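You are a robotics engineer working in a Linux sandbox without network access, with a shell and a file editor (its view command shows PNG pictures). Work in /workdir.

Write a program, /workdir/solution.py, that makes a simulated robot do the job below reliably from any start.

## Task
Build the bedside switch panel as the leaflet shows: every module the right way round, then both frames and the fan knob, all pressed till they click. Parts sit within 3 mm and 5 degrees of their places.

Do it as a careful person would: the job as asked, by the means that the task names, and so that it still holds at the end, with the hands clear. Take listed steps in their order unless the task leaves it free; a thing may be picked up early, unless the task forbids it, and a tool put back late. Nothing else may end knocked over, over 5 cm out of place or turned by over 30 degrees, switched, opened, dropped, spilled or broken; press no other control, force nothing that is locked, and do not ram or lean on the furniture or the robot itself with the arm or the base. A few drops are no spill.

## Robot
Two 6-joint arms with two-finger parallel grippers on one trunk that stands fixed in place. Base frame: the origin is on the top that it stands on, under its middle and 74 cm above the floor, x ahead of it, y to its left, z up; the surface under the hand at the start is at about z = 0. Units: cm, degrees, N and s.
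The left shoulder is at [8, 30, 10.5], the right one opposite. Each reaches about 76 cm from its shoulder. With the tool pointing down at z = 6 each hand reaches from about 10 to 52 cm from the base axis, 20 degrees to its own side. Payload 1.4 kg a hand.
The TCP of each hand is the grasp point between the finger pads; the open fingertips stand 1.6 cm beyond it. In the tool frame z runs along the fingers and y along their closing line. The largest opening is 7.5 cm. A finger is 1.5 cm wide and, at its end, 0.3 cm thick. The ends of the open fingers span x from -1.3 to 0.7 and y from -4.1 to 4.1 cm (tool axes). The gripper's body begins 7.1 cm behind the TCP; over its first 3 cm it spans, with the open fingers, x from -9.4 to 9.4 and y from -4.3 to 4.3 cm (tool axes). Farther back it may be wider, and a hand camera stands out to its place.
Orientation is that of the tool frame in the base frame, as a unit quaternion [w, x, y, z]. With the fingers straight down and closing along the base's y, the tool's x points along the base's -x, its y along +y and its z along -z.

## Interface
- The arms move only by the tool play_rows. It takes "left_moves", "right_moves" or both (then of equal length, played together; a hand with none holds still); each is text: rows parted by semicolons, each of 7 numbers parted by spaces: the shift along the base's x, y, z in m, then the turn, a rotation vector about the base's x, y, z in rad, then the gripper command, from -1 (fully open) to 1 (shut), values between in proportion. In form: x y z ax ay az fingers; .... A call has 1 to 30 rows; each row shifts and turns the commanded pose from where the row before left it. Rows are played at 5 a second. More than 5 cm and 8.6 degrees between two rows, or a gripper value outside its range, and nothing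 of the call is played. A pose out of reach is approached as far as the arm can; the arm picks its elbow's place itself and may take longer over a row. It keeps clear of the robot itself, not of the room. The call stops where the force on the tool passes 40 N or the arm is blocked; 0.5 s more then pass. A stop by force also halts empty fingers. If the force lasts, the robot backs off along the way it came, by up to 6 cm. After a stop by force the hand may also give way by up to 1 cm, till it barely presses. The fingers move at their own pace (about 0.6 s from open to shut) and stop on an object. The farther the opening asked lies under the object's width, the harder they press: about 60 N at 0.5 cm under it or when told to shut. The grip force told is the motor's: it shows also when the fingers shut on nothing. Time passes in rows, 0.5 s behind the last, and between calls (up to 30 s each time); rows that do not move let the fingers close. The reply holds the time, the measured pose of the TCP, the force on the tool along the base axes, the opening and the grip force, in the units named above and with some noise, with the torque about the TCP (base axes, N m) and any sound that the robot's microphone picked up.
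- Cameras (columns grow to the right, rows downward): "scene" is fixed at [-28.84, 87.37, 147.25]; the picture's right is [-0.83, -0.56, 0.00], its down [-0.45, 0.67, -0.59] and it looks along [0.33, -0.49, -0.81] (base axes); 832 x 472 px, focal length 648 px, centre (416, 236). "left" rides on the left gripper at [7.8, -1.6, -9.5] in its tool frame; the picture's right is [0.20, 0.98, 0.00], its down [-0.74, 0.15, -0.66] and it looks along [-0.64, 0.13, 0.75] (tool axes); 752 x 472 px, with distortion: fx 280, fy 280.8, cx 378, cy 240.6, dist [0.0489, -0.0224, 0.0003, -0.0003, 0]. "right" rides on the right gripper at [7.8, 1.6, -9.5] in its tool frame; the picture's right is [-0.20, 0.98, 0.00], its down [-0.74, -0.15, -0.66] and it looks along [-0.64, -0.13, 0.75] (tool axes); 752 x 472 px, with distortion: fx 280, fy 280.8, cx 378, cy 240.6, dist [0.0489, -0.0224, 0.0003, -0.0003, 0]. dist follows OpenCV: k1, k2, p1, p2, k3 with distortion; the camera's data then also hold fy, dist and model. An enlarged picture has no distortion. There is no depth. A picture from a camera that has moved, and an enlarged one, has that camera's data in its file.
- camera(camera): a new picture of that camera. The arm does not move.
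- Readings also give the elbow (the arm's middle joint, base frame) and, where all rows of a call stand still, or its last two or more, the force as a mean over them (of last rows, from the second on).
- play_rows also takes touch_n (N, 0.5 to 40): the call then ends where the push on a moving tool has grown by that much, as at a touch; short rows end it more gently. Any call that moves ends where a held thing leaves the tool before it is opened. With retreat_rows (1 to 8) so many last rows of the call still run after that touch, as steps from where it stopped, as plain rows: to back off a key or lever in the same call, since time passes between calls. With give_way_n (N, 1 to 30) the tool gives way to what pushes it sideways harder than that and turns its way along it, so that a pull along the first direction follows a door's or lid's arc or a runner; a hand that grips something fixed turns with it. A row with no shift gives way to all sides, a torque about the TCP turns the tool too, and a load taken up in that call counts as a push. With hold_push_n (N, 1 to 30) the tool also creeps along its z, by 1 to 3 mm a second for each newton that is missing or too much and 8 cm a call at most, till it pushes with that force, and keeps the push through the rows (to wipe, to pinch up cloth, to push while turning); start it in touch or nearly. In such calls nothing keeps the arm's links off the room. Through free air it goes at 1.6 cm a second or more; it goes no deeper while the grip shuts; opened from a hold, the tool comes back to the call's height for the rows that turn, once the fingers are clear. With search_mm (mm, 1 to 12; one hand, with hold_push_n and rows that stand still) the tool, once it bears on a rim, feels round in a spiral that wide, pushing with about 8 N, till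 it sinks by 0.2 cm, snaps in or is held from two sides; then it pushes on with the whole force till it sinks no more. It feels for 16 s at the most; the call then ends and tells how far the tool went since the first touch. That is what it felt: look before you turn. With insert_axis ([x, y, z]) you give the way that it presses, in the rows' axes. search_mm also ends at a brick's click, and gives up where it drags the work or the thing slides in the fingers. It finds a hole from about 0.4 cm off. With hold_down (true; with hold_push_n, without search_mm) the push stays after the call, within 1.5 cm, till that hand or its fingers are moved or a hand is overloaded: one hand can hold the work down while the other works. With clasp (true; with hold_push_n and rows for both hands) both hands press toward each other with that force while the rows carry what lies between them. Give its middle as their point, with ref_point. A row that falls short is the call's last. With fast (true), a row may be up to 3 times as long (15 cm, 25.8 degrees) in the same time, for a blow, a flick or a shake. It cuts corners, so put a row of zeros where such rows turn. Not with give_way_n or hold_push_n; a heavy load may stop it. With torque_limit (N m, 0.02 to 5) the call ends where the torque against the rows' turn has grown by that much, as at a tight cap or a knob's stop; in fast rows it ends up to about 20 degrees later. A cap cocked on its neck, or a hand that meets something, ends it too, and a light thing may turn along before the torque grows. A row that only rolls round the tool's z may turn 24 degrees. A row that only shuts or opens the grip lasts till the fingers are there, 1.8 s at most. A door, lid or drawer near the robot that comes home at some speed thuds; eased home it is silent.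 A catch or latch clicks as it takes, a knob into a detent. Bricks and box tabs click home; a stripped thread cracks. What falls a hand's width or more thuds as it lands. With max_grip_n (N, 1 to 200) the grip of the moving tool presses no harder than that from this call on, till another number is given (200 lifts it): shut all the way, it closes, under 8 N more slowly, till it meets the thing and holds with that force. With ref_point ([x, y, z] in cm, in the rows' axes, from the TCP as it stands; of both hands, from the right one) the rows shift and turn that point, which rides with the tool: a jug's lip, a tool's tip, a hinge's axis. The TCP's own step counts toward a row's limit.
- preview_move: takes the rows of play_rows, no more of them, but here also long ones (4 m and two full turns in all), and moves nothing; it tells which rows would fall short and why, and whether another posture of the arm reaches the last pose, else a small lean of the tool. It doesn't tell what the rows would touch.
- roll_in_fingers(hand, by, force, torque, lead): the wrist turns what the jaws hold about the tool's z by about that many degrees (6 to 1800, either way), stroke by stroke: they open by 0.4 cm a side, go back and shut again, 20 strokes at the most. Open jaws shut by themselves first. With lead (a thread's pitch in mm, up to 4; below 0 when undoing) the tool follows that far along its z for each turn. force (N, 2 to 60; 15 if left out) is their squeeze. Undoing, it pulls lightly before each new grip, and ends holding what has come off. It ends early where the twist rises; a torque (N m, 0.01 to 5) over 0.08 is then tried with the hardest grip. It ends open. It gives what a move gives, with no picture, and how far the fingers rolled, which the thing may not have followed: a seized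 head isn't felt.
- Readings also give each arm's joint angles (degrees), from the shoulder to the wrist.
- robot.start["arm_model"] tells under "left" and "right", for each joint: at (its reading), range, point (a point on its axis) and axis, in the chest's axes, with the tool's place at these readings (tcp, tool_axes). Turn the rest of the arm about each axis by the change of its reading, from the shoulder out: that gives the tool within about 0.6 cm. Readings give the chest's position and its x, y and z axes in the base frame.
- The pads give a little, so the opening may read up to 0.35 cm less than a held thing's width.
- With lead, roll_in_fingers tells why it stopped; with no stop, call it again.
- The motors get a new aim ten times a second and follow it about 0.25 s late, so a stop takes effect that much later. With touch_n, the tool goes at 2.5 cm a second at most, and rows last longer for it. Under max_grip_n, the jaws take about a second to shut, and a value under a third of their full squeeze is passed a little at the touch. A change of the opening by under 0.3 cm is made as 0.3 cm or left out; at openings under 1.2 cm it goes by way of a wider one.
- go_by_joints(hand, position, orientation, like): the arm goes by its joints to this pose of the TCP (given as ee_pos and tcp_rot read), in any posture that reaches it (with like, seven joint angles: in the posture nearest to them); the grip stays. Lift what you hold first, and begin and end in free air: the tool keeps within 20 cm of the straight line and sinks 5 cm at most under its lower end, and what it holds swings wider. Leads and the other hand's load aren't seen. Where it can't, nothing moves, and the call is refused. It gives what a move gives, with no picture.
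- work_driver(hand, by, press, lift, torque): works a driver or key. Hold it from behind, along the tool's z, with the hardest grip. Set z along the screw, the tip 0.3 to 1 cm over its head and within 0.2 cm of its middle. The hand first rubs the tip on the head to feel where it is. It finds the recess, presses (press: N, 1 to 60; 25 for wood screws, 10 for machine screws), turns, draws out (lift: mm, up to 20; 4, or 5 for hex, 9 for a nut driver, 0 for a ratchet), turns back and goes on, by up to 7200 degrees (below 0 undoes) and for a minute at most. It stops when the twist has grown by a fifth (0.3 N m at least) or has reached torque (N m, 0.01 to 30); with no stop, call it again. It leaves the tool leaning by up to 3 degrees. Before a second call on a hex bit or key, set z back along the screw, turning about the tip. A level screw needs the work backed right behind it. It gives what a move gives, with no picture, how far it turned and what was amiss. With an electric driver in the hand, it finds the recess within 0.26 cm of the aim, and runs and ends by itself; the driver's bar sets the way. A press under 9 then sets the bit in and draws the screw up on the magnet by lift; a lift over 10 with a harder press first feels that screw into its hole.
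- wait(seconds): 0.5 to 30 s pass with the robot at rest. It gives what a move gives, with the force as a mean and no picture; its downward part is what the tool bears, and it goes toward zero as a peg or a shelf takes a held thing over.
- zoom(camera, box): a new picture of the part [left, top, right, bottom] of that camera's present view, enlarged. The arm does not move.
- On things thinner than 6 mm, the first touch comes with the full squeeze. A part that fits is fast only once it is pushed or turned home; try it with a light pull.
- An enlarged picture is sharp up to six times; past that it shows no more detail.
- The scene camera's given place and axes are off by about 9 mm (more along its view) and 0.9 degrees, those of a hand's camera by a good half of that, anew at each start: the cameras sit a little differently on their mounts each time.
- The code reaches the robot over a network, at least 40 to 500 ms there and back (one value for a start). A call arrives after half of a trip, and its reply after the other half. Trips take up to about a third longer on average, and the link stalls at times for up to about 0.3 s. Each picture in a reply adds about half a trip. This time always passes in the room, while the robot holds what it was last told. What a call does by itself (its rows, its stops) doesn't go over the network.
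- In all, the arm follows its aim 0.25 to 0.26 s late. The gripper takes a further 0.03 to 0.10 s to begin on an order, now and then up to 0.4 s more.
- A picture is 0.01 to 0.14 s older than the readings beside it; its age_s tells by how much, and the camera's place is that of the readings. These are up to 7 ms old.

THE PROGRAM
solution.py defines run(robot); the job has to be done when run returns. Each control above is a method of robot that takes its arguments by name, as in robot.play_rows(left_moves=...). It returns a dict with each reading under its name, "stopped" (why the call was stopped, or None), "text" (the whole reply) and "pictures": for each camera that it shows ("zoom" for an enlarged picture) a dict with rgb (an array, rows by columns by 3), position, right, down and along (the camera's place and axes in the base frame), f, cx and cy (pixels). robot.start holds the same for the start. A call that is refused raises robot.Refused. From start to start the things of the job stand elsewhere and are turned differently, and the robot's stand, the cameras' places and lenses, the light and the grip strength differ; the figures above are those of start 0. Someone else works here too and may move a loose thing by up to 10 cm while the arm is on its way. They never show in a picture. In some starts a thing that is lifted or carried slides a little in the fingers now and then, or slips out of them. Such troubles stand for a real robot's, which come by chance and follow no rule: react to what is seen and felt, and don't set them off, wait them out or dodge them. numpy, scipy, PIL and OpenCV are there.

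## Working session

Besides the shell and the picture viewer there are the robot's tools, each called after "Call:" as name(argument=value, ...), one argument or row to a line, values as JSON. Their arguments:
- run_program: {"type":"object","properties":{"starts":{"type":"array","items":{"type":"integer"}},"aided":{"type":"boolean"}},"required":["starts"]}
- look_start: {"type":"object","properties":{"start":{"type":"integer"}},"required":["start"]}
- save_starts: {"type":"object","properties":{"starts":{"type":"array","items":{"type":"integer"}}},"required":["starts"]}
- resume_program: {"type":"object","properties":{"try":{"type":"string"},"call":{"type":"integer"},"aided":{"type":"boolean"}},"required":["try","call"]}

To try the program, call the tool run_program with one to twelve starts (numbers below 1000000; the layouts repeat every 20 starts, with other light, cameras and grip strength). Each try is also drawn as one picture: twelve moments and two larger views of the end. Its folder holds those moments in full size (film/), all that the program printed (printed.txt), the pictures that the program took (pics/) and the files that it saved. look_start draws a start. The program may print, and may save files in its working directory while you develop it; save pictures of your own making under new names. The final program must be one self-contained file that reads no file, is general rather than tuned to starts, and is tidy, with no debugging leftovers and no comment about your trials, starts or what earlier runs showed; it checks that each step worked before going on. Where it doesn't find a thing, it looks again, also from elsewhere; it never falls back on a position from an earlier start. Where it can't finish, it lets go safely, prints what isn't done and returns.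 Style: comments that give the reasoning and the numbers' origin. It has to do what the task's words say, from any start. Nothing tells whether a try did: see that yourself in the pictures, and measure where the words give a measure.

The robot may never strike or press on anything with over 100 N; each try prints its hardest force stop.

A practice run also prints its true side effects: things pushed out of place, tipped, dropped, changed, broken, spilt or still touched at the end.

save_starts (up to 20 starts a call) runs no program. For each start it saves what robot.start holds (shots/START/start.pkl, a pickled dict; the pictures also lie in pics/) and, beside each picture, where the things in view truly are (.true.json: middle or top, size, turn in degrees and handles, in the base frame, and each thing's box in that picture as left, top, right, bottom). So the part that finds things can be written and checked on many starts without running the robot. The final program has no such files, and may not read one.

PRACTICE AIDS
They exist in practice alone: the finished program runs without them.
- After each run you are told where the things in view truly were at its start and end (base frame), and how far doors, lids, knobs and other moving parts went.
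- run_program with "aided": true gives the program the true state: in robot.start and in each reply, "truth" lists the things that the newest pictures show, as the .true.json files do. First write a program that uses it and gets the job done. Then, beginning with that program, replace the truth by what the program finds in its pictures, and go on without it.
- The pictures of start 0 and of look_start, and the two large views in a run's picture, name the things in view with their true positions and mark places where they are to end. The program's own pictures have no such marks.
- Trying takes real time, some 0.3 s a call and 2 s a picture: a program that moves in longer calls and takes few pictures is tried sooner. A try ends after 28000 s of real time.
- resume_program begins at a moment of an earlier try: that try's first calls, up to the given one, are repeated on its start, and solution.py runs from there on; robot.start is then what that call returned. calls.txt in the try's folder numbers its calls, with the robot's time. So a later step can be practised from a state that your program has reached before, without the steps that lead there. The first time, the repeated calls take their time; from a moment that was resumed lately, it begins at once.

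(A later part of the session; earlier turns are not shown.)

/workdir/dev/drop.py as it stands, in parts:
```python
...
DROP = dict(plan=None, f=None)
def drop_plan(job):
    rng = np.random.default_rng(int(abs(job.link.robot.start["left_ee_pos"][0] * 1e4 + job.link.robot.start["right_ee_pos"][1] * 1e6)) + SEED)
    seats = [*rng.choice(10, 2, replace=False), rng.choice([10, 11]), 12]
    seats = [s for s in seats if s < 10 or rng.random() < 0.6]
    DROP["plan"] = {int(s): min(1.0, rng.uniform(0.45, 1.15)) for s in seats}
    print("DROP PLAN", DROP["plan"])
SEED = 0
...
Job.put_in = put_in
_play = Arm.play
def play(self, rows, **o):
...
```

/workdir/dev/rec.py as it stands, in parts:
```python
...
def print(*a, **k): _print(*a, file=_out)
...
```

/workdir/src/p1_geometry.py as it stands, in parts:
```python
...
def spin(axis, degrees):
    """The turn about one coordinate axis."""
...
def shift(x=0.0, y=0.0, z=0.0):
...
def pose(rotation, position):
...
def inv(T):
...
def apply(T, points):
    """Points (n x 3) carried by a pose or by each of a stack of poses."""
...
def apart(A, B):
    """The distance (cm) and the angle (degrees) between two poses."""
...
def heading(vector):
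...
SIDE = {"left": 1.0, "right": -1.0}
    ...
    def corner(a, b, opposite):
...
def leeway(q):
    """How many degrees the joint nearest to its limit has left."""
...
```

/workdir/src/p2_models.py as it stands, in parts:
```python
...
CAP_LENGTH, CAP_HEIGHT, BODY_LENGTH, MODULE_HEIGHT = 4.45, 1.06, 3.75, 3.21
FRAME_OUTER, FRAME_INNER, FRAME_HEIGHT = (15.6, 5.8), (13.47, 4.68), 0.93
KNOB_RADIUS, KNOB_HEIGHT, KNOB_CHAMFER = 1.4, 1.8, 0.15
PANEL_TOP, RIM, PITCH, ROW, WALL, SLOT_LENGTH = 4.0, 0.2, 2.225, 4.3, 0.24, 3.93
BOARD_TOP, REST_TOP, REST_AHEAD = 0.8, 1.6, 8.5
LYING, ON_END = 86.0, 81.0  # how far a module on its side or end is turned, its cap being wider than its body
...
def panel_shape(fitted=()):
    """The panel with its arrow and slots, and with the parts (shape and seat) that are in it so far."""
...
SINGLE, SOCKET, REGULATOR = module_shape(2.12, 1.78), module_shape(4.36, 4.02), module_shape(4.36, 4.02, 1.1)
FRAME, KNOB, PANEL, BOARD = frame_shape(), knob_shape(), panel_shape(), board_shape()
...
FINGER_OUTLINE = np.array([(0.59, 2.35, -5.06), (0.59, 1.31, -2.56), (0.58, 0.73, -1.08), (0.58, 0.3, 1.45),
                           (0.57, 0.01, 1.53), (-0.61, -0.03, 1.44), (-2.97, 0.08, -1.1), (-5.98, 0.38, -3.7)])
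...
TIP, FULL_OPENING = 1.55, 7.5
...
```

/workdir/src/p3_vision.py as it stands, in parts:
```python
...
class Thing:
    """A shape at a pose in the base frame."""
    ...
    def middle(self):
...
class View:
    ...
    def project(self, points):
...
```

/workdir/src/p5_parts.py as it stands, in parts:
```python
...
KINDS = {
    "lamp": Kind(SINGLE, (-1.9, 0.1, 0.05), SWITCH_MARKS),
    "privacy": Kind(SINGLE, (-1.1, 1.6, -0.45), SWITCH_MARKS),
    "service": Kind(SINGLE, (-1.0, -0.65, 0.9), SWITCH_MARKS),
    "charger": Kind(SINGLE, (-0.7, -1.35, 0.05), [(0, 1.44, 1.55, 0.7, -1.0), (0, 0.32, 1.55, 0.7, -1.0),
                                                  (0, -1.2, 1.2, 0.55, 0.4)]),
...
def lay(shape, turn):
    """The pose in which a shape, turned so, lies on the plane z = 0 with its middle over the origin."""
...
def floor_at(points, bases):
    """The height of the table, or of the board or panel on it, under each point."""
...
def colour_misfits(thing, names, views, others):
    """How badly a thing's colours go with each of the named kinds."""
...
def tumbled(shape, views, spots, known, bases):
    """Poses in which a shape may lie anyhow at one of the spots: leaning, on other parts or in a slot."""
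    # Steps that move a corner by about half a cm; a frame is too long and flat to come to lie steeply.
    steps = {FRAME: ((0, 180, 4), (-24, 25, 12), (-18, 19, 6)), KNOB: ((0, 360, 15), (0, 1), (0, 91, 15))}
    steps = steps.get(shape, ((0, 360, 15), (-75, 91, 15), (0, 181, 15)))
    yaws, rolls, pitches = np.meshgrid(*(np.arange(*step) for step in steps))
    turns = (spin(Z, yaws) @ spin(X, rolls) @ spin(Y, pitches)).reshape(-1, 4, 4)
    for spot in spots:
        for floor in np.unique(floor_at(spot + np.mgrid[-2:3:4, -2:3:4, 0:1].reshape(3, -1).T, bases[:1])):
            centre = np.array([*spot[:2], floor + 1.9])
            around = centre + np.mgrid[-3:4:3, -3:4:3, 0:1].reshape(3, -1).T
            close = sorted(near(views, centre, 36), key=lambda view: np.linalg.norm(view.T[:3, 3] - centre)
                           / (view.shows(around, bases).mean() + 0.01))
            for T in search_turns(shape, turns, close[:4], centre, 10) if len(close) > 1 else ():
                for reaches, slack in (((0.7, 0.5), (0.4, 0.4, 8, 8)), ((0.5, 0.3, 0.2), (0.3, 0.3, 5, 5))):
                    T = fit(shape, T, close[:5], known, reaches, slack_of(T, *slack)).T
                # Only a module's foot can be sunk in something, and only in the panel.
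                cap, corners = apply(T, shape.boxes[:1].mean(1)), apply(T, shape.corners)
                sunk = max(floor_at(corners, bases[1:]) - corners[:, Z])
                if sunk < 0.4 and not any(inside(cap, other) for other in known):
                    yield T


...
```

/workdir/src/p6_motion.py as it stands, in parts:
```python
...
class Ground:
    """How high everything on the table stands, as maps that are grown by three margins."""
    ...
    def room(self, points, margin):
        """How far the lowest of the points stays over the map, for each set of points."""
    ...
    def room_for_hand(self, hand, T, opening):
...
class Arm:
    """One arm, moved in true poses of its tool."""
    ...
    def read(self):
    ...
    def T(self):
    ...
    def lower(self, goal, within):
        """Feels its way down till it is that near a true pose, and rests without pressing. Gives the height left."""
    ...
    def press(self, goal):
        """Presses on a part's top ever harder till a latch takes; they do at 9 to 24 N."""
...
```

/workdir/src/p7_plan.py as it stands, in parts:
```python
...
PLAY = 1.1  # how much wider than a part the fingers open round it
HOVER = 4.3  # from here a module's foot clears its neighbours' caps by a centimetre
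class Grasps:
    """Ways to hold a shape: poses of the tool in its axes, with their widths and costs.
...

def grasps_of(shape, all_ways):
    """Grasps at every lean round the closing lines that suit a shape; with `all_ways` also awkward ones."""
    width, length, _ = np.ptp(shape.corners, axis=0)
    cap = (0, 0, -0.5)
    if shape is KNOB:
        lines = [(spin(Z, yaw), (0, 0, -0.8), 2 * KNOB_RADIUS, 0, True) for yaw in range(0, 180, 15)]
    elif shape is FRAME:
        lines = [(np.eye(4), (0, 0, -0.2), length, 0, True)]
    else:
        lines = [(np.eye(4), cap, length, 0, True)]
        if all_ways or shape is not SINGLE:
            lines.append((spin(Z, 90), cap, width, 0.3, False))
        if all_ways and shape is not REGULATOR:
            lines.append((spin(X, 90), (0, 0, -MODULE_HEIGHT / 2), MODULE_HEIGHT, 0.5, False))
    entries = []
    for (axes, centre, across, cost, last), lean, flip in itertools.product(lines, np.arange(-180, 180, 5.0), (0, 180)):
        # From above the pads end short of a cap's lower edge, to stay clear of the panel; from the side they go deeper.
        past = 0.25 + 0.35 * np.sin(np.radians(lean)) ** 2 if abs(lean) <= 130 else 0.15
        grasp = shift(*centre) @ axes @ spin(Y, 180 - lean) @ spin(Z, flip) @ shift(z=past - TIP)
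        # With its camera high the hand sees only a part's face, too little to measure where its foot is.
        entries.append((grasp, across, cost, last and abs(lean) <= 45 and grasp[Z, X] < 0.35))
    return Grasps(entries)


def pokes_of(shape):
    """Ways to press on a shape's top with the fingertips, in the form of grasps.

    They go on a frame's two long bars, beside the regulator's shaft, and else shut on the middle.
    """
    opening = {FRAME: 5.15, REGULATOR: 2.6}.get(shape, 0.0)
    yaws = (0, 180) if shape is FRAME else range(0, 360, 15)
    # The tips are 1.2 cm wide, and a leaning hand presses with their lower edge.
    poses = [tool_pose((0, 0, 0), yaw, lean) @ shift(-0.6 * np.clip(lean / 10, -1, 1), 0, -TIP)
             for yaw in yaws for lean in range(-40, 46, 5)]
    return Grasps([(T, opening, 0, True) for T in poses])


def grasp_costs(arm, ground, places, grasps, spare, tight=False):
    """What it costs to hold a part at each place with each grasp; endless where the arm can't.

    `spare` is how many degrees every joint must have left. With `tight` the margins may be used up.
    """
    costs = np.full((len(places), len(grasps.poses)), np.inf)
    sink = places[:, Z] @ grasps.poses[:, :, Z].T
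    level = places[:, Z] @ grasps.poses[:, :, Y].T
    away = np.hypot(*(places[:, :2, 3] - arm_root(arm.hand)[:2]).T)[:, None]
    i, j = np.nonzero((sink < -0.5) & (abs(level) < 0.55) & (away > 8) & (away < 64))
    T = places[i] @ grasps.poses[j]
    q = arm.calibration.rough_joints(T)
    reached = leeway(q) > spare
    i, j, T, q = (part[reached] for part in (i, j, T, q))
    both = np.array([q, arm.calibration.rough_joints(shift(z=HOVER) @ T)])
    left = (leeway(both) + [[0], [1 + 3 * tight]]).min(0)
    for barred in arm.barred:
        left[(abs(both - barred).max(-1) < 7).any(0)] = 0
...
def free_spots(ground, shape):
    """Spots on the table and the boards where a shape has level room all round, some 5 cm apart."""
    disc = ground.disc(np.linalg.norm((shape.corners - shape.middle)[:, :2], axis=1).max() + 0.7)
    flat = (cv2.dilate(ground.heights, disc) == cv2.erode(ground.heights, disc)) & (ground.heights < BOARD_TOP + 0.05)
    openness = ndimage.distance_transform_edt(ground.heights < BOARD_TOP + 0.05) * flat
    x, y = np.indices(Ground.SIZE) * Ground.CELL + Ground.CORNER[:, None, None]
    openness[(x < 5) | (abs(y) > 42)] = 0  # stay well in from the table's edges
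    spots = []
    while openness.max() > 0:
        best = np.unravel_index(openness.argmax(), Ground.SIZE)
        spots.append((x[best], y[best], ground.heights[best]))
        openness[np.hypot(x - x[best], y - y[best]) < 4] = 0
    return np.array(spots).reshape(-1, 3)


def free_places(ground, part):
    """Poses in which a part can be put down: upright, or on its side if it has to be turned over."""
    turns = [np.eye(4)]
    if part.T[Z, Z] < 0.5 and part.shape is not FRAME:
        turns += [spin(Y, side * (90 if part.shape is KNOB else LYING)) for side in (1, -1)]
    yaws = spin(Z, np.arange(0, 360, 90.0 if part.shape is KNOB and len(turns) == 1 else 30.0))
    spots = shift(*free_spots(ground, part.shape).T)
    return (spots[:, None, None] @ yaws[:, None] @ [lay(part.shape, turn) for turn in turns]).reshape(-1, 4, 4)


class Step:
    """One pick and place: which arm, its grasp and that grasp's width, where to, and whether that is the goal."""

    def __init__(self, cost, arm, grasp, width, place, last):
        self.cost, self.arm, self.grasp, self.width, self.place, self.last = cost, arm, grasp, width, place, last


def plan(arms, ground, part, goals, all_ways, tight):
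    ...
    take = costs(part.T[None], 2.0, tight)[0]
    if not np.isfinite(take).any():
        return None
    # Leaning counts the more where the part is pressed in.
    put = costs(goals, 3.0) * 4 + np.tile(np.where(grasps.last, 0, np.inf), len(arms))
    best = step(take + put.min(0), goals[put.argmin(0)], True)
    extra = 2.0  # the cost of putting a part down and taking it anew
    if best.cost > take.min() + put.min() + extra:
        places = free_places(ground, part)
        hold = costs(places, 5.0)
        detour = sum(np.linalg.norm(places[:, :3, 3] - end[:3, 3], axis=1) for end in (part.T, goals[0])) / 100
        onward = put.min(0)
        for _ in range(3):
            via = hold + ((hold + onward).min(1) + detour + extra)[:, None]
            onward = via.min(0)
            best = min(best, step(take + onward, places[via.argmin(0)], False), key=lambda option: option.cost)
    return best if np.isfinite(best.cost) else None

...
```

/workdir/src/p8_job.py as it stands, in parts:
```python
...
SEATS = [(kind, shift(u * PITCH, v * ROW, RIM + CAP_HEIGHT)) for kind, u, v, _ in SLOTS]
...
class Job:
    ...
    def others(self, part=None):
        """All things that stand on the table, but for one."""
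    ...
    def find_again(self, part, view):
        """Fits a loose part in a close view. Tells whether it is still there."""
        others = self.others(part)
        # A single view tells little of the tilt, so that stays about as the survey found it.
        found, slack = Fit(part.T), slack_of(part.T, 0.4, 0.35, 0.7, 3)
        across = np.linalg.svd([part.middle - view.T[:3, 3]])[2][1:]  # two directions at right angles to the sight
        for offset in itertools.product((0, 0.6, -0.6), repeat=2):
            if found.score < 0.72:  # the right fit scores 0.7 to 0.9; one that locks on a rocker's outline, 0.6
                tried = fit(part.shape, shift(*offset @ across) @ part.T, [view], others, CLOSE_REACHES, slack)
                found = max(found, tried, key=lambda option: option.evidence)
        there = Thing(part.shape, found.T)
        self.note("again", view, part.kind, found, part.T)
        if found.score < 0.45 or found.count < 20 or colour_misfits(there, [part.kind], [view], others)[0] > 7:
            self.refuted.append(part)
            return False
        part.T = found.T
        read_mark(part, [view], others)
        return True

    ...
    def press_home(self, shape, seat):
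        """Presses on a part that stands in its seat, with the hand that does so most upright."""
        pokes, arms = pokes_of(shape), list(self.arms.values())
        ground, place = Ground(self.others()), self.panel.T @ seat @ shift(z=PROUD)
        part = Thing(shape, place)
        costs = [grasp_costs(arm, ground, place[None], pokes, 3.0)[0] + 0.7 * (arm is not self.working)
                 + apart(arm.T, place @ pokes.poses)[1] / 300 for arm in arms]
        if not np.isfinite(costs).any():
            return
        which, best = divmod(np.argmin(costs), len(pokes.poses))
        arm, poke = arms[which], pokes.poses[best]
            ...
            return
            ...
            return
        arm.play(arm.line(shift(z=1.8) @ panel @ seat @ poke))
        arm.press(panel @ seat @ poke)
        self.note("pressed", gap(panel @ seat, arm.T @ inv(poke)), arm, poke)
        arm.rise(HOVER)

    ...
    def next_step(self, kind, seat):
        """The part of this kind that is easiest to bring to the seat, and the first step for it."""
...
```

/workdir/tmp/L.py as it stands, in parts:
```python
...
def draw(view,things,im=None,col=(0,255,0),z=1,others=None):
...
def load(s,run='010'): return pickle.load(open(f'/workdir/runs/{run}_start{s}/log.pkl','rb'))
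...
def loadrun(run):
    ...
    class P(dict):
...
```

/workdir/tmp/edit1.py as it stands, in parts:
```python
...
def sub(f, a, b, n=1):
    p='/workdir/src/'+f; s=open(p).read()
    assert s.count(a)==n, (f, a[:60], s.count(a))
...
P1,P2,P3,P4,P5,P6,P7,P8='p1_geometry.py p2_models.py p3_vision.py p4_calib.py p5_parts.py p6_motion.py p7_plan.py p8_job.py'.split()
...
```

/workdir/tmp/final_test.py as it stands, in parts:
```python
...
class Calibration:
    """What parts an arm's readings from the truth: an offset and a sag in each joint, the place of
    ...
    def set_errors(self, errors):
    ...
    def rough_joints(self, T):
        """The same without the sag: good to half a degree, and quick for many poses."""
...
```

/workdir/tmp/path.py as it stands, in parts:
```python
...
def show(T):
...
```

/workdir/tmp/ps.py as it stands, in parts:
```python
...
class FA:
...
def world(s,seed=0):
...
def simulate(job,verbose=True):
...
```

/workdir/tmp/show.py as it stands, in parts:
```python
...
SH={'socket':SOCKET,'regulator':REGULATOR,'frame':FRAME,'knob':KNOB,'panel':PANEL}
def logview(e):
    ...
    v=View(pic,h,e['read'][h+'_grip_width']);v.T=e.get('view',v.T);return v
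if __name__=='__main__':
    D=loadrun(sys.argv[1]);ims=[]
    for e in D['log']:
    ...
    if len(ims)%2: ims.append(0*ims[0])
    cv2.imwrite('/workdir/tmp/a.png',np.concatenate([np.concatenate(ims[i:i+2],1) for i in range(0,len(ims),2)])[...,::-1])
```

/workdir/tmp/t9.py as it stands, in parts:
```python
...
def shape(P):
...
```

```bash
cd /workdir && export OMP_NUM_THREADS=1 && cat > tmp/crop.py <<'EOF'
# crop.py RUN:lastcall:x,y,z ... -> best 2 survey views of that point
exec(open('/workdir/tmp/show.py').read().split("\nif __name__")[0])
rows=[]
for a in sys.argv[1:]:
    run,n,p=a.split(':');p=np.array(eval(p),float);D=loadrun(run)
    E=[e for e in D['log'] if e.get('tag')=='survey' and int(n)-42<e['n']<=int(n)]
    C=[]
    for e in E:
        v=logview(e);px=v.project(p[None])[0]
        if 60<px[0]<690 and 50<px[1]<400: C.append((np.linalg.norm(v.T[:3,3]-p),e,v,px))
    C.sort(key=lambda c:c[0]);ims=[]
    for d,e,v,px in C[:3]:
        im=draw(v,[Thing(SH.get(k,SINGLE),T) for k,T in e['things'] if k!='panel'],z=3)
        im=cv2.getRectSubPix(im,(480,300),(float(px[0]*3),float(px[1]*3)));cv2.putText(im,run[4:]+' #%d'%e['n'],(5,20),0,.6,(255,255,0),2);ims.append(im)
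    while len(ims)<3: ims.append(np.zeros((300,480,3),'u1'))
    rows.append(np.concatenate(ims,1))
cv2.imwrite('/workdir/tmp/a.png',np.concatenate(rows)[...,::-1])
EOF
python3 tmp/crop.py 020_start5:365:39.6,-12.8,1 020_start14:103:38.8,-9.6,3.6 020_start15:584:35.3,-6.4,2.5 020_start7:520:46.7,-0.8,0.5; sed -n '/^DROP #257/,/^DROP #627/p' runs/020_start13/dev.txt | grep -v "  off" | cut -c1-210 | head -70
```

```text
DROP #257 blank f 0.85 [24.58  1.19  9.8 ]
SURVEY #297 ['left', 'right'] 7 87s panel [23.24 -5.67] 172.6 missing []
    fr0.46(35,18,t2) fr0.58(34,-31,t1) so0.70(25,18,t1) ch0.70(17,25,t0) se0.69(16,-31,t1) kn0.49(13,-24,t0) la0.43(24,-18,t169) bl0.60(25,1,t5)
    TRUTH blank [(([24.4,  1.4,  5.8]), -19.0)] FOUND [(([24.62,  1.49,  5.88]), (0.6), 5)]
STEP #297 t554 blank (blank) left IN 6 5 w4.5 ? [24.62  1.49  5.88] [24.9  -1.55  5.26] c0.6
  #300 again 0.75 78 [ 0.13 -0.09  0.11  0.06  0.37 -0.23]
  #306 hand 0.75 62 [ 0.11 -0.06 -0.   -0.16  0.34  0.12]
  #306 panel 0.87 172 [-0.12  0.16  0.18  0.22 -0.29 -0.38] [0.46 0.69]
  #314 panel 0.87 210 [-0.12 -0.09  0.18  0.25 -0.36  0.25] [0.59 0.63]
    #317 t612 left_=6 p [25.46, -1.04, 6.97] F [-0.5, 1.5, 15.1] w 0.0 38.6  heard: snap
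  pressed #317 [-0.08  0.14 -0.01] l lean 5 F [-0.5  1.5 15.1] snaps 6 0
STEP #318 t614 service (service) right via -41 -40 w4.5 sure [ 16.14 -30.73   2.56] [ 25.2  -25.2    4.01] c4.2
  #321 again 0.85 38 [ 0.36 -0.12 -0.08 -0.17 -0.06 -0.82]
  #327 hand 0.87 40 [-0.06  0.02 -0.22 -0.03  0.03 -0.06]
STEP #330 t635 service (service) right IN 6 5 w4.5 sure [ 25.26 -25.08   2.41] [27.34 -1.95  5.26] c0.6
  #332 again 0.77 78 [-0.14 -0.01  0.12 -0.07 -0.97  0.23]
  #338 hand 0.82 65 [-0.1  -0.01  0.03  0.06 -0.38 -0.01]
  #338 panel 0.81 167 [ 0.36 -0.21  0.04 -0.12 -0.36  0.28] [0.5  0.52]
  #348 panel 0.80 191 [-0.11  0.05  0.04 -0.11 -0.37 -0.29] [0.52 0.47]
    #351 t667 right=6 p [27.72, -3.23, 6.9] F [-0.2, 0.2, 14.3] w 0.0 35.3  heard: snap
  pressed #351 [-0.02  0.1  -0.  ] r lean 5 F [-0.2  0.2 14.3] snaps 7 0
STEP #352 t668 charger (charger) left via -25 -25 w4.5 sure [17.36 25.27  2.35] [19.6  15.    4.01] c3.5
  #355 again 0.85 70 [ 0.31 -0.35  0.1  -0.54  0.07 -0.61]
  #361 hand 0.83 59 [ 0.28 -0.13 -0.16 -0.05 -1.59  0.1 ]
STEP #364 t690 charger (charger) left IN 5 5 w4.5 sure [19.62 14.81  2.41] [29.31 -2.06  5.26] c0.7
  #366 again 0.80 78 [-0.42 -0.18  0.14 -0.18 -0.38  0.12]
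  #372 hand 0.87 63 [ 0.05  0.06 -0.06 -0.09 -0.37 -0.03]
  #372 panel 0.85 147 [-0.17  0.14  0.17  0.02 -0.52 -0.13] [0.54 0.6 ]
  #383 panel 0.85 135 [ 0.03  0.03  0.14 -0.11 -0.4   0.01] [0.48 0.56]
    #386 t723 left_=7 p [29.81, -1.6, 6.92] F [1.3, 0.6, 15.2] w 0.0 38.9  heard: snap
  pressed #386 [ 0.02  0.01 -0.03] l lean 10 F [ 1.3  0.6 15.2] snaps 8 0
STEP lamp none
SURVEY #424 ['left', 'right'] 0 24s panel [23.23 -5.67] 172.5 missing []
    fr0.47(34,18,t1) fr0.57(34,-31,t0) so0.70(25,18,t1) la0.46(24,-18,t1) kn0.49(13,-24,t2)
    TRUTH blank [] FOUND []
STEP #424 t778 lamp (lamp) right via 0 0 w2.1 sure [ 24.1  -17.91   1.39] [ 22.6  -23.2    4.01] c3.4
  #426 again 0.68 58 [-0.06 -0.51 -0.99  0.8  -0.24 -1.34]
STEP #426 t808 lamp (lamp) right via -1 0 w2.1 sure [ 24.18 -18.4    0.39] [ 22.6  -23.2    4.01] c3.5
  #428 again 0.75 59 [ 0.04 -0.    0.11  0.24  0.28 -0.76]
  #434 hand 0.77 50 [-0.05  0.55  0.94 -2.94 -0.03  0.07]
STEP #436 t827 lamp (lamp) right IN 0 0 w4.5 sure [ 22.65 -23.26   2.41] [22.69 -1.26  5.26] c0.6
  #438 again 0.60 70 [ 0.24  0.16 -1.09 -0.09 -0.75  0.96]
STEP #438 t830 lamp (lamp) right IN -1 0 w4.5 sure [ 22.34 -23.28   1.31] [22.69 -1.26  5.26] c0.6
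  #440 again 0.65 57 [-0.38 -0.01 -0.93 -0.01 -0.83  0.03]
STEP #440 t832 lamp (lamp) right IN -1 0 w4.5 sure [ 22.65 -23.44   0.38] [22.69 -1.26  5.26] c0.7
  #442 again 0.65 57 [-0.    0.04 -0.06  0.1  -0.48 -0.13]
  #448 hand 0.43 62 [-0.29 -0.11 -0.24 -0.31 -0.31 -0.04]
  #448 panel 0.72 156 [ 0.1  -0.13  0.08  0.01 -0.    0.09] [0.49 0.51]
  #456 panel 0.80 186 [-0.02  0.04  0.1   0.02 -0.12 -0.13] [0.52 0.6 ]
    #461 t860 right=3 p [22.47, -2.97, 9.61] F [-0.4, -0.9, 1.3] w 1.0 0.0 row 3 (right): the force on the tool passed its limit at 42  
  pressed #461 [0.67 0.46 2.54] r lean 0 F [-0.4 -0.9  1.3] snaps 8 0
  #465 panel 0.80 192 [ 0.08 -0.09  0.09  0.05 -0.03  0.24] [0.55 0.58]
    #470 t872 right=3 p [22.52, -2.84, 9.59] F [0.7, 0.4, 0.5] w 0.0 0.1 row 3 (right): the force on the tool passed its limit at 42  
  pressed #470 [0.53 0.39 2.56] r lean 0 F [0.7 0.4 0.5] snaps 8 0
  #474 panel 0.79 186 [-0.    0.03  0.09  0.09  0.02 -0.02] [0.54 0.59]
    #479 t883 right=3 p [22.4, -2.83, 9.59] F [0.1, -0.3, 0.7] w 0.0 0.0 row 3 (right): the force on the tool passed its limit at 41  
  pressed #479 [0.65 0.37 2.56] r lean 0 F [ 0.1 -0.3  0.7] snaps 8 0
STEP #481 t885 lamp (lamp) left IN 0 0 w4.5 ? [22.54 -1.11  4.25] [22.54 -1.11  5.26] c0.6
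  #484 again 0.66 59 [-0.82  0.54 -0.24  0.34  0.89 -1.23]
STEP lamp none
SURVEY #521 ['left', 'right'] 0 57s panel [23.23 -5.64] 172.6 missing []
    fr0.46(35,18,t2) fr0.59(34,-31,t1) so0.65(25,18,t1) kn0.50(13,-24,t2) la0.54(22,-1,t179)
    TRUTH blank [] FOUND []
STEP #521 t934 lamp (lamp) right via 59 -34 w4.5 ? [21.99 -1.47  5.92] [ 21.2  -29.8    1.93] c8.3
  #523 again 0.79 88 [-0.42 -0.12 -0.08  0.65 -0.7   1.28]
  #532 hand 0.86 55 [ 0.06  0.04 -0.24  0.65  0.5  -0.04]
    #533 t985 right=10 touch=10 p [22.18, -29.85, 4.16] F [-0.3, 0.2, -0.4] w 4.41 48.2 row 10 (right): the force on the tool changed by as much as  
STEP #536 t989 lamp (lamp) right via -35 50 w4.5 ? [ 21.25 -31.37   1.8 ] [ 26.6  -23.6    4.01] c4.1
  #538 again 0.82 80 [-0.14 -0.14  0.3   1.19  0.91 -0.51]
  #544 hand 0.81 59 [-0.21  0.   -0.07  0.2   0.14  0.08]
```

View /workdir/tmp/a.png

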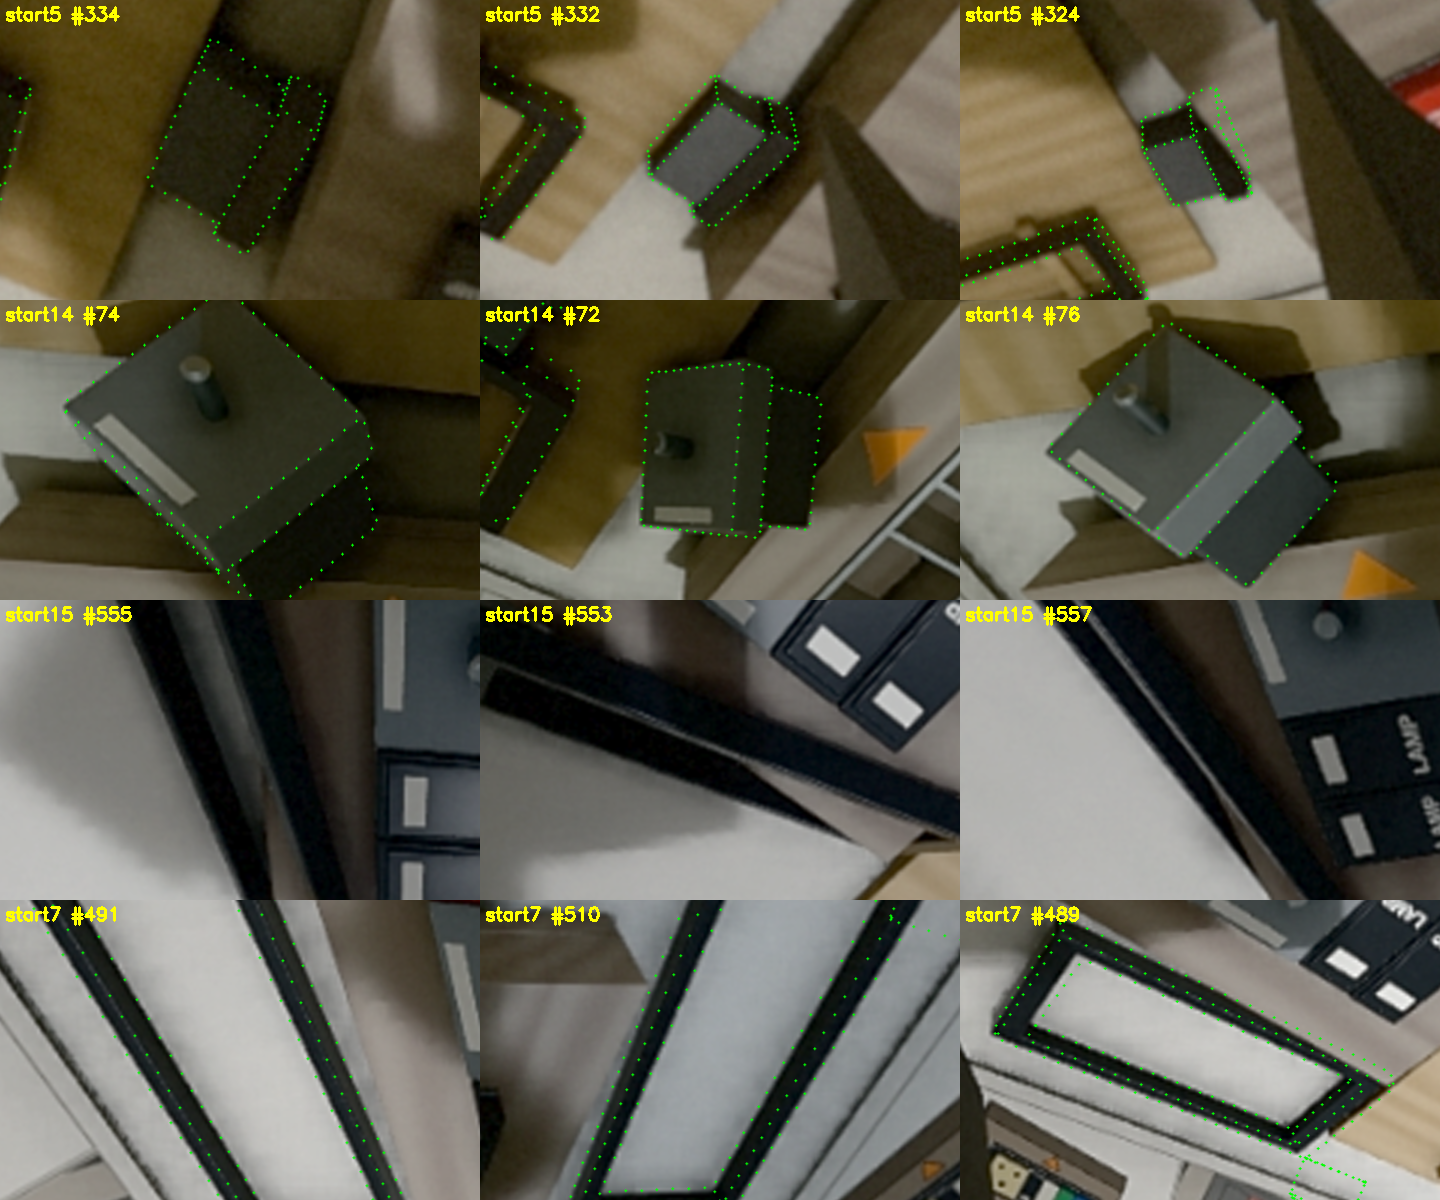

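```bash
cd /workdir && export OMP_NUM_THREADS=1 && cat > tmp/edit2.py <<'EOF'
from edit1 import *
s=open('/workdir/src/'+P7).read()
a=s.index('def grasps_of'); b=s.index('def pokes_of')
s=s[:a]+'''def closing_lines(shape):
    """Lines along which the fingers can close on a shape: a pose whose y is that line, and the width there.

    The first list has those by which a part is put in, the second those for one that lies awkwardly.
    """
    width, length, _ = np.ptp(shape.corners, axis=0)
    crosswise = spin(Z, 90)
    if shape is KNOB:
        return [(shift(z=-0.8) @ spin(Z, yaw), 2 * KNOB_RADIUS) for yaw in range(0, 180, 15)], []
    if shape is FRAME:
        middle, (end, bar) = shift(z=-0.2), np.subtract(FRAME_OUTER, FRAME_INNER) / 2
        return [(middle, length)], [line for side in (1, -1) for line in (
            (middle @ shift(side * width / 3), length), (middle @ shift(y=side * (length - bar) / 2), bar),
            (middle @ shift(side * (width - end) / 2) @ crosswise, end))]
    cap, body = shift(z=-0.5), shift(z=-2.3)
    awkward = [(cap @ crosswise, width), (body, BODY_LENGTH), (body @ crosswise, np.ptp(shape.boxes[1, :, X]))]
    face_to_foot = shift(z=-MODULE_HEIGHT / 2) @ spin(X, 90), MODULE_HEIGHT
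    return [(cap, length)], awkward + [face_to_foot] * (shape is not REGULATOR)


def grasps_of(shape, all_ways):
    """Grasps at every lean round a shape's closing lines; only with `all_ways` also round the awkward ones."""
    plain, awkward = closing_lines(shape)
    if not all_ways:  # a square module is taken by its sides as easily as by its ends
        awkward = awkward[:shape in (SOCKET, REGULATOR)]
    lines = [(*line, 0.0) for line in plain] + [(*line, 0.3) for line in awkward]
    entries = []
    for (line, across, cost), lean, flip in itertools.product(lines, np.arange(-180, 180, 5.0), (0, 180)):
        # From above the pads end short of a cap's lower edge, clear of the panel; from the side they go deeper.
        past = 0.25 + 0.35 * np.sin(np.radians(lean)) ** 2 if abs(lean) <= 130 else 0.15
        grasp = line @ spin(Y, 180 - lean) @ spin(Z, flip) @ shift(z=past - TIP)
        # Fingers on a module's body must not reach over its cap, which is wider.
        if line[Z, 3] > -2 or apply(grasp, FINGER_OUTLINE[2:7] * [1, 0, 1])[:, Z].max() < -CAP_HEIGHT - 0.25:
            # With its camera high the hand sees only a part's face, too little to measure where its foot is.
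            entries.append((grasp, across, cost, cost == 0 and abs(lean) <= 45 and grasp[Z, X] < 0.35))
    return Grasps(entries)


'''+s[b:]
open('/workdir/src/'+P7,'w').write(s)
sub(P7,'''    """Spots on the table and the boards where a shape has level room all round, some 5 cm apart."""
    disc = ground.disc(np.linalg.norm((shape.corners - shape.middle)[:, :2], axis=1).max() + 0.7)
''','''    """Spots on the table and the boards, some 5 cm apart, with level room for a shape; a frame, for its width."""
    disc = ground.disc(min(np.linalg.norm((shape.corners - shape.middle)[:, :2], axis=1).max(), 3.2) + 0.7)
''')
s=open('/workdir/src/'+P7).read()
a=s.index('def free_places'); b=s.index('class Step')
s=s[:a]+'''def free_places(ground, part, as_it_lies=False):
    """Poses in which a part can be put down: upright, or on its side if it has to be turned over.

    One that can't be righted from where it is caught may also be put down as it lies, to topple.
    """
    turns = [np.eye(4)]
    if part.T[Z, Z] < 0.5 and part.shape is not FRAME:
        turns += [spin(Y, side * (90 if part.shape is KNOB else LYING)) for side in (1, -1)]
    if as_it_lies and part.T[Z, Z] < 0.98:
        turns.append(pose(part.T[:3, :3], 0))
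    yaws = spin(Z, np.arange(0, 360, 90.0 if part.shape is KNOB and len(turns) == 1 else 30.0))
    spots = shift(*free_spots(ground, part.shape).T)
    places = (spots[:, None, None] @ yaws[:, None] @ [lay(part.shape, turn) for turn in turns]).reshape(-1, 4, 4)
    return places[ground.room(apply(places, part.shape.points), 1) > -Ground.MARGINS[1][1] - 0.1]


'''+s[b:]
open('/workdir/src/'+P7,'w').write(s)
sub(P7,'''        places = free_places(ground, part)
        hold =''','''        places = free_places(ground, part, tight)
        hold =''')
EOF
cd tmp && python3 edit2.py && cd .. && cat > tmp/st.py <<'EOF'
# planner on a logged survey state: st.py RUN:call:kind ...
exec(open('/workdir/tmp/ps.py').read().split("\nif __name__")[0])
def state_job(run,n):
    D=pickle.load(open(f'/workdir/runs/{run}/log.pkl','rb'))
    S=D['states'][max(k for k in D['states'] if k<=n)]
    e=[e for e in D['log'] if e.get('tag')=='survey' and e['n']<=n][-1]
    job=Job.__new__(Job);job.arms={};job.refuted=[]
    for h in SIDE:
        start,told,seat,errors,*_=S['cal'][h];c=Calibration(h,start,told);c.finger_seat=seat;c.set_errors(errors);job.arms[h]=FA(h,c)
    job.fitted=[(KINDS[k].shape,s) for k,s in SEATS[:e['fitted']]];job.open_seats=SEATS[e['fitted']:]
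    job.panel=Thing(panel_shape(job.fitted),e['things'][-1][1],'panel');job.boards={h:Thing(BOARD,T,'board') for h,T in S['boards'].items()}
    job.parts=[Thing(KINDS[k].shape,T,k) for k,T in e['things'][:-1]]
    return job
ln=lambda T:np.degrees(np.arctan2(-T[2,0],-T[2,2]))
def chain(job):
    kind,seat=job.open_seats[0];txt=kind+': '
    for it in range(8):
        part,st=job.next_step(kind,seat)
        if st is None: return txt+'FAIL'
        txt+='%s%s(%d,%d) w%.1f t%.0f %s c%.1f; '%('[%s]'%part.kind[:3] if part.kind!=kind else '',st.arm.hand[0],round(ln(part.T@st.grasp)),round(ln(st.place@st.grasp)),st.width,np.degrees(np.arccos(min(1,st.place[2,2]))),st.place[:2,3].round(),st.cost);part.T=st.place
        if st.last: return txt
    return txt+'LOOP'
if __name__=='__main__':
    for a in sys.argv[1:]:
        run,n=a.split(':');t0=time.time();print(a,chain(state_job(run,int(n))),'%.0fs'%(time.time()-t0),flush=True)
EOF
python3 tmp/st.py 020_start3:435 020_start5:365 020_start7:520 020_start10:272 020_start14:103 020_start14:66
```

```text
020_start3:435 lamp: r(-39,54) w3.8 t86 [ 29. -30.] c8.7; r(-31,55) w4.5 t0 [ 28. -23.] c4.1; r(0,0) w4.5 t0 [25. -2.] c0.5;  9s
020_start5:365 lamp: r(1,1) w3.8 t86 [ 32. -18.] c7.5; r(46,-40) w4.5 t0 [ 33. -19.] c4.0; r(5,5) w4.5 t0 [29. -3.] c0.7;  8s
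020_start7:520 frame: r(14,15) w1.1 t0 [ 36. -26.] c4.4; r(5,5) w5.8 t0 [36. -6.] c0.8;  2s
020_start10:272 privacy: l(55,-39) w3.8 t86 [28. 17.] c8.5; l(-36,50) w4.5 t0 [25.  7.] c4.1; r(0,0) w4.5 t0 [30. -6.] c0.5;  9s
020_start14:103 regulator: FAIL 0s
020_start14:66 regulator: FAIL 0s
```

```bash
cd /workdir && export OMP_NUM_THREADS=1 && cat > tmp/st2.py <<'EOF'
exec(open('/workdir/tmp/st.py').read().split("\nif __name__")[0])
run,n=sys.argv[1].split(':');job=state_job(run,int(n));kind=job.open_seats[0][0]
part=[p for p in job.parts if p.kind==kind][0];print(part.T);G=grasps_of(part.shape,True);g=Ground(job.others(part))
T=part.T@G.poses
for h,a in job.arms.items():
    q=a.calibration.rough_joints(T);lw=leeway(q);lw2=leeway(a.calibration.rough_joints(shift(z=HOVER)@T))
    for w in np.unique(G.width):
        i=np.flatnonzero((G.width==w)&(T[:,2,2]<-.5))
        if not len(i): continue
        r=g.room_for_hand(h,T[i],w+PLAY);ok=(lw[i]>2)&(lw2[i]>-2)
        print(h,'w%.2f'%w,'n',len(i),'level %.2f'%abs(T[i[0],2,1]),'reach',ok.sum(),'room',(r>-.3).sum(),'best room of reached %.2f'%(r[ok].max() if ok.any() else -9))
EOF
python3 tmp/st2.py 020_start14:103
```

```text
[[  0.71   0.7    0.    38.92]
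 [ -0.33   0.33  -0.88 -10.62]
 [ -0.62   0.63   0.47   4.26]
 [  0.     0.     0.     1.  ]]
left w3.75 n 5 level 0.63 reach 0 room 0 best room of reached -9.00
left w4.02 n 5 level 0.62 reach 0 room 0 best room of reached -9.00
left w4.36 n 40 level 0.62 reach 0 room 18 best room of reached -9.00
left w4.45 n 40 level 0.63 reach 8 room 23 best room of reached 0.70
right w3.75 n 5 level 0.63 reach 5 room 0 best room of reached -3.28
right w4.02 n 5 level 0.62 reach 0 room 0 best room of reached -9.00
right w4.36 n 40 level 0.62 reach 6 room 25 best room of reached 0.81
right w4.45 n 40 level 0.63 reach 37 room 25 best room of reached 0.82
```

```bash
cd /workdir && export OMP_NUM_THREADS=1 && cat > tmp/edit3.py <<'EOF'
from edit1 import *
sub(P7,'''    `spare` is how many degrees every joint must have left. With `tight` the margins may be used up.
''','''    `spare` is how many degrees every joint must have left. With `tight` the margins may be used up, and
    the closing line may slope by over 45 degrees, as it has to on a part that stands on a corner.
''')
sub(P7,'(abs(level) < 0.55)','(abs(slope) < 0.55 + 0.2 * tight)')
sub(P7,'    level = places[:, Z]','    slope = places[:, Z]')
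sub(P5,'''    # Steps that move a corner by about half a cm; a frame is too long and flat to come to lie steeply.
    steps = {FRAME: ((0, 180, 4), (-24, 25, 12), (-18, 19, 6)), KNOB''','''    # Steps that move a corner by about half a cm; a frame is too long to come to stand on its end.
    steps = {FRAME: ((0, 180, 4), (-84, 91, 12), (-16, 17, 8)), KNOB''')
sub(P8,'''        if found.score < 0.45 or found.count < 20 or colour_misfits(there, [part.kind], [view], others)[0] > 7:
''','''        # A module that lies face down has the outline of an upright one that is sunk in its floor.
        corners = apply(found.T, part.shape.corners)
        sunk = floor_at(corners, self.boards.values()).min() - corners[:, Z].min()
        if (found.score < 0.45 or found.count < 20 or sunk > 0.8
                or colour_misfits(there, [part.kind], [view], others)[0] > 7):
''')
sub(P8,'''        arm.play(arm.line(shift(z=1.8) @ panel @ seat @ poke))
        arm.press(panel @ seat @ poke)
''','''        if arm.lower(shift(z=1.8) @ panel @ seat @ poke, 0.3) < 0.5:  # else the part isn't in its seat but on it
            arm.press(panel @ seat @ poke)
''')
EOF
cd tmp && python3 edit3.py && cd .. && python3 tmp/st.py 020_start14:103; for x in 0:466 12:82 18:167 8:58; do s=${x%:*}; n=${x#*:}; grep -B5 "^SURVEY #$n" runs/019_start$s/dev.txt | cut -c1-170; grep -A2 "^SURVEY #$n" runs/019_start$s/dev.txt | tail -1 | cut -c1-170; echo; done
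```

```text
020_start14:103 regulator: r(28,-25) w4.5 t0 [22. -1.] c3.6; l(0,0) w4.5 t0 [36.  7.] c0.5;  3s
  #439 panel 0.73 426 [-0.05 -0.12  0.22 -0.45  0.17  0.19] [0.6  0.64]
    #443 t714 right=4 p [28.56, 4.57, 6.61] F [-2.3, -0.5, 21.9] w 5.18 0.0  heard: snap
  pressed #443 [ 0.13 -0.05 -0.2 ] r lean 10 F [-2.3 -0.5 21.9] snaps 12 0
STEP #444 t716 knob (knob) left IN -5 -5 w2.8 ? [ 28.1  -14.04   1.86] [37.28  4.55  7.1 ] c0.5
  #447 again 0.00 0 [-0.  0. -0.  0. -0.  0.]
SURVEY #466 ['right'] 7 1s panel [32.94  4.63] -93.5 missing []
STEP #466 t747 knob (knob) right IN 15 15 w2.8 ? [ 35.19 -16.22   1.93] [37.24  4.37  7.1 ] c0.8

  #56 panel 0.92 258 [ 0.09  0.06 -0.04 -0.31  0.11 -0.11] [0.72 0.72]
    #60 t105 right=6 p [39.97, -0.9, 6.37] F [-2.2, -1.3, 21.2] w 2.59 0.1  heard: snap
  pressed #60 [ 0.44 -0.5  -0.38] r lean -10 F [-2.2 -1.3 21.2] snaps 1 0
STEP #61 t107 lamp (lamp) left IN 15 15 w4.5 sure [33.97 30.53  2.36] [39.78  2.69  5.26] c1.2
  #64 again 0.00 0 [0. 0. 0. 0. 0. 0.]
SURVEY #82 ['left'] 7 10s panel [36.03 -1.09] -81.4 missing []
STEP #82 t137 lamp (lamp) left IN 15 15 w4.5 sure [28.71 32.41  2.44] [39.79  2.85  5.26] c1.2

STEP #133 t251 privacy (privacy) left via 52 -35 w4.5 sure [30.53 21.87  1.83] [19.2  10.2   3.21] c4.4
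  #135 again 0.88 76 [ 0.11 -0.04  0.23 -0.05 -0.    0.28]
  #141 hand 0.89 27 [ 0.15 -0.12 -0.09 -0.06 -0.07 -0.12]
STEP #144 t276 privacy (privacy) right IN 11 10 w4.5 sure [19.53 10.11  1.61] [37.72 -0.05  5.26] c0.8
  #147 again 0.00 0 [ 0.  0.  0. -0. -0. -0.]
SURVEY #167 ['left'] 7 7s panel [33.32  3.29] -89.0 missing []
STEP #167 t311 privacy (privacy) right IN 11 10 w4.5 sure [12.33  8.5   1.88] [37.68  0.02  5.26] c0.8

CALIB True 21 [6, 6] [3.55 3.3  2.93 2.91]
SURVEY #38 ['left', 'right'] 0 22s panel [29.29 -0.43] -92.8 missing []
    fr0.54(44,24,t0) fr0.55(44,-26,t1) so0.69(32,27,t0) re0.62(31,-27,t2) ch0.72(26,31,t0) pr0.76(26,24,t1) la0.60(34,33,t86) la0.64(23,18,t89) bl0.63(32,17,t86) la0.71(3
STEP #38 t44 regulator (regulator) right IN 3 5 w4.5 sure [ 31.07 -27.29   3.05] [33.58 -0.64  5.26] c0.6
  #40 again 0.00 0 [0. 0. 0. 0. 0. 0.]
SURVEY #58 ['right'] 6 10s panel [29.25 -0.47] -92.9 missing []
STEP #58 t92 regulator (regulator) right IN 5 5 w4.5 sure [ 35.68 -31.11   2.8 ] [33.54 -0.69  5.26] c0.6
```

```bash
cd /workdir && export OMP_NUM_THREADS=1 && cat > tmp/edit4.py <<'EOF'
from edit1 import *
sub(P8,'''        if arm.lower(shift(z=1.8) @ panel @ seat @ poke, 0.3) < 0.5:  # else the part isn't in its seat but on it
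            arm.press(panel @ seat @ poke)
''','''        goal = panel @ seat @ poke
        arm.play(arm.line(shift(z=1.8) @ goal))
        if arm.T[Z, 3] - goal[Z, 3] < 2.3:  # else it has met a part that is not in its seat but on it
            arm.press(goal)
''')
EOF
cd tmp && python3 edit4.py && cd .. && cat > tmp/pl.py <<'EOF'
import pickle,glob,numpy as np
out=[]
for f in glob.glob('/workdir/runs/019_start*/log.pkl'):
    L=pickle.load(open(f,'rb'))['log']
    for a,z,b in zip(L,L[1:],L[2:]):
        if z['name']=='zoom' and [k for k,_ in z.get('things',[])]==['panel'] and b['name']=='play_rows':
            h=z['kw']['camera'];rows=np.array([[float(x) for x in r.split()] for r in b['kw'][h+'_moves'].split(';')])
            out.append(b['reply'][h+'_ee_pos'][2]-a['read'][h+'_ee_pos'][2]-100*rows[:,2].sum())
print(len(out),np.percentile(out,[0,5,50,95,100]).round(2))
EOF
python3 tmp/pl.py; cat > tmp/rl.py <<'EOF'
# planner on random layouts: rl.py first count
exec(open('/workdir/tmp/ps.py').read().split("\nif __name__")[0])
def random_world(seed):
    rng=np.random.default_rng(seed);s=int(rng.choice([0,1,3,4,6,7,9,10,12,15,16,17]));job=world(s,seed+1)
    # stand-off and side shift as in the 20 layouts, a little wider
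    bx=rng.choice([rng.uniform(24.5,36.5),34.9]);cy=rng.uniform(-11,10)
    yaw=rng.choice([-90,-90,0,90,180])+rng.uniform(-10,10)
    job.panel.T=shift(min(36.5,bx+rng.uniform(-9,2)) if bx>30 else bx+rng.uniform(-5,2),cy+rng.uniform(-2.5,2.5),PANEL_TOP)@spin(Z,yaw)
    for h,b in job.boards.items():
        new=shift(bx+rng.uniform(-.5,1.3),cy+SIDE[h]*rng.uniform(24,26),BOARD_TOP)@spin(Z,-90+rng.uniform(-7,7));D=new@inv(b.T);b.T=new
        for p in job.parts:
            if not hasattr(p,'m') and np.linalg.norm((inv(D)@new)[:2,3]-p.middle[:2])<21: p.T=D@p.T;p.m=1
    return job,s
if __name__=='__main__':
    for seed in range(int(sys.argv[1]),int(sys.argv[1])+int(sys.argv[2])):
        job,s=random_world(seed);t0=time.time();k=len(job.parts);P=job.panel.T
        n,fail,out=simulate(job)
        print(seed,s,'panel',P[:2,3].round(),round(heading(P[:3,0])),'bx %.0f'%job.boards['left'].middle[0],k,n,'%.0fs'%(time.time()-t0),' '.join(o for o in out if 'FAIL' in o or '[' in o or 'LOOP' in o),flush=True)
EOF
(python3 tmp/rl.py 100 14 > tmp/rl1.txt 2>&1 &) ; timeout 560 python3 tmp/rl.py 200 14 > tmp/rl2.txt 2>&1; cat tmp/rl1.txt tmp/rl2.txt | cut -c1-200
```

```text
152 [-0.54 -0.25  0.1   0.34  0.51]
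100 15 panel [32. -3.] 9 bx 36 13 21 40s 
101 4 panel [36.  7.] -94 bx 35 12 17 23s 
102 7 panel [28.  8.] -86 bx 31 13 22 32s 
103 9 panel [23. -8.] 7 bx 28 13 22 37s 
104 12 panel [34. -5.] -92 bx 35 13 22 42s 
105 4 panel [28. -7.] 88 bx 35 12 17 20s 
106 9 panel [27. -9.] 99 bx 35 13 22 39s 
107 1 panel [27. -1.] -90 bx 35 13 23 43s 
108 0 panel [27. -9.] -95 bx 36 13 24 44s 
109 9 panel [28.  3.] -88 bx 35 13 22 39s 
110 10 panel [36.  2.] 85 bx 35 13 20 35s 
200 0 panel [ 32. -10.] 1 bx 35 13 24 47s 
201 4 panel [32. -2.] 94 bx 35 12 16 17s 
202 3 panel [28.  6.] -94 bx 30 13 22 31s 
203 4 panel [35. -9.] -4 bx 35 12 17 22s 
204 12 panel [28. -0.] 80 bx 35 13 22 35s 
205 9 panel [27.  6.] 178 bx 35 13 21 33s 
206 9 panel [27. 12.] -82 bx 36 13 21 45s 
207 1 panel [27.  9.] -174 bx 31 13 22 34s 
208 16 panel [35. -5.] -81 bx 36 13 16 9s 
209 12 panel [31.  5.] 173 bx 33 13 25 38s 
210 4 panel [32. -3.] 170 bx 35 12 15 15s 
211 1 panel [31. -4.] 86 bx 30 13 22 30s 
212 0 panel [27.  2.] -97 bx 36 13 23 39s 
213 3 panel [35. -1.] -92 bx 36 13 22 39s 
```

```bash
cd /workdir && sed -i 's/goal\[Z, 3\] < 2.3:  # else it has met/goal[Z, 3] < 2.45:  # else it has met/' src/p8_job.py && python3 - <<'EOF'
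s=open('/workdir/dev/drop.py').read()
a=s.index('def drop_plan'); b=s.index('_play = Arm.play')
s=s[:a]+'''SEED = 1
def chance(job, arm):
    if DROP["plan"] is None:
        DROP["plan"] = np.random.default_rng(int(abs(job.link.robot.start["left_ee_pos"][0] * 1e4 + job.link.robot.start["right_ee_pos"][1] * 1e6)) + SEED)
        DROP["n"], DROP["done"] = 0, set()
    rng, late = DROP["plan"], arm.part.kind in ("frame", "knob")
    if len(job.fitted) not in DROP["done"] and rng.random() < (0.45 if late else 0.22) and DROP["n"] < (6 if late else 4):
        DROP["f"] = rng.uniform(0.1, 0.85); DROP["n"] += 1; DROP["done"].add(len(job.fitted))
_put_in, _put_down = Job.put_in, Job.put_down
def put_in(self, arm, seat):
    chance(self, arm); return _put_in(self, arm, seat)
def put_down(self, arm, place):
    chance(self, arm); return _put_down(self, arm, place)
Job.put_in, Job.put_down = put_in, put_down
'''+s[b:]
open('/workdir/dev/drop.py','w').write(s)
EOF
./mk.sh dev/drop.py
```

```text
(no output)
```

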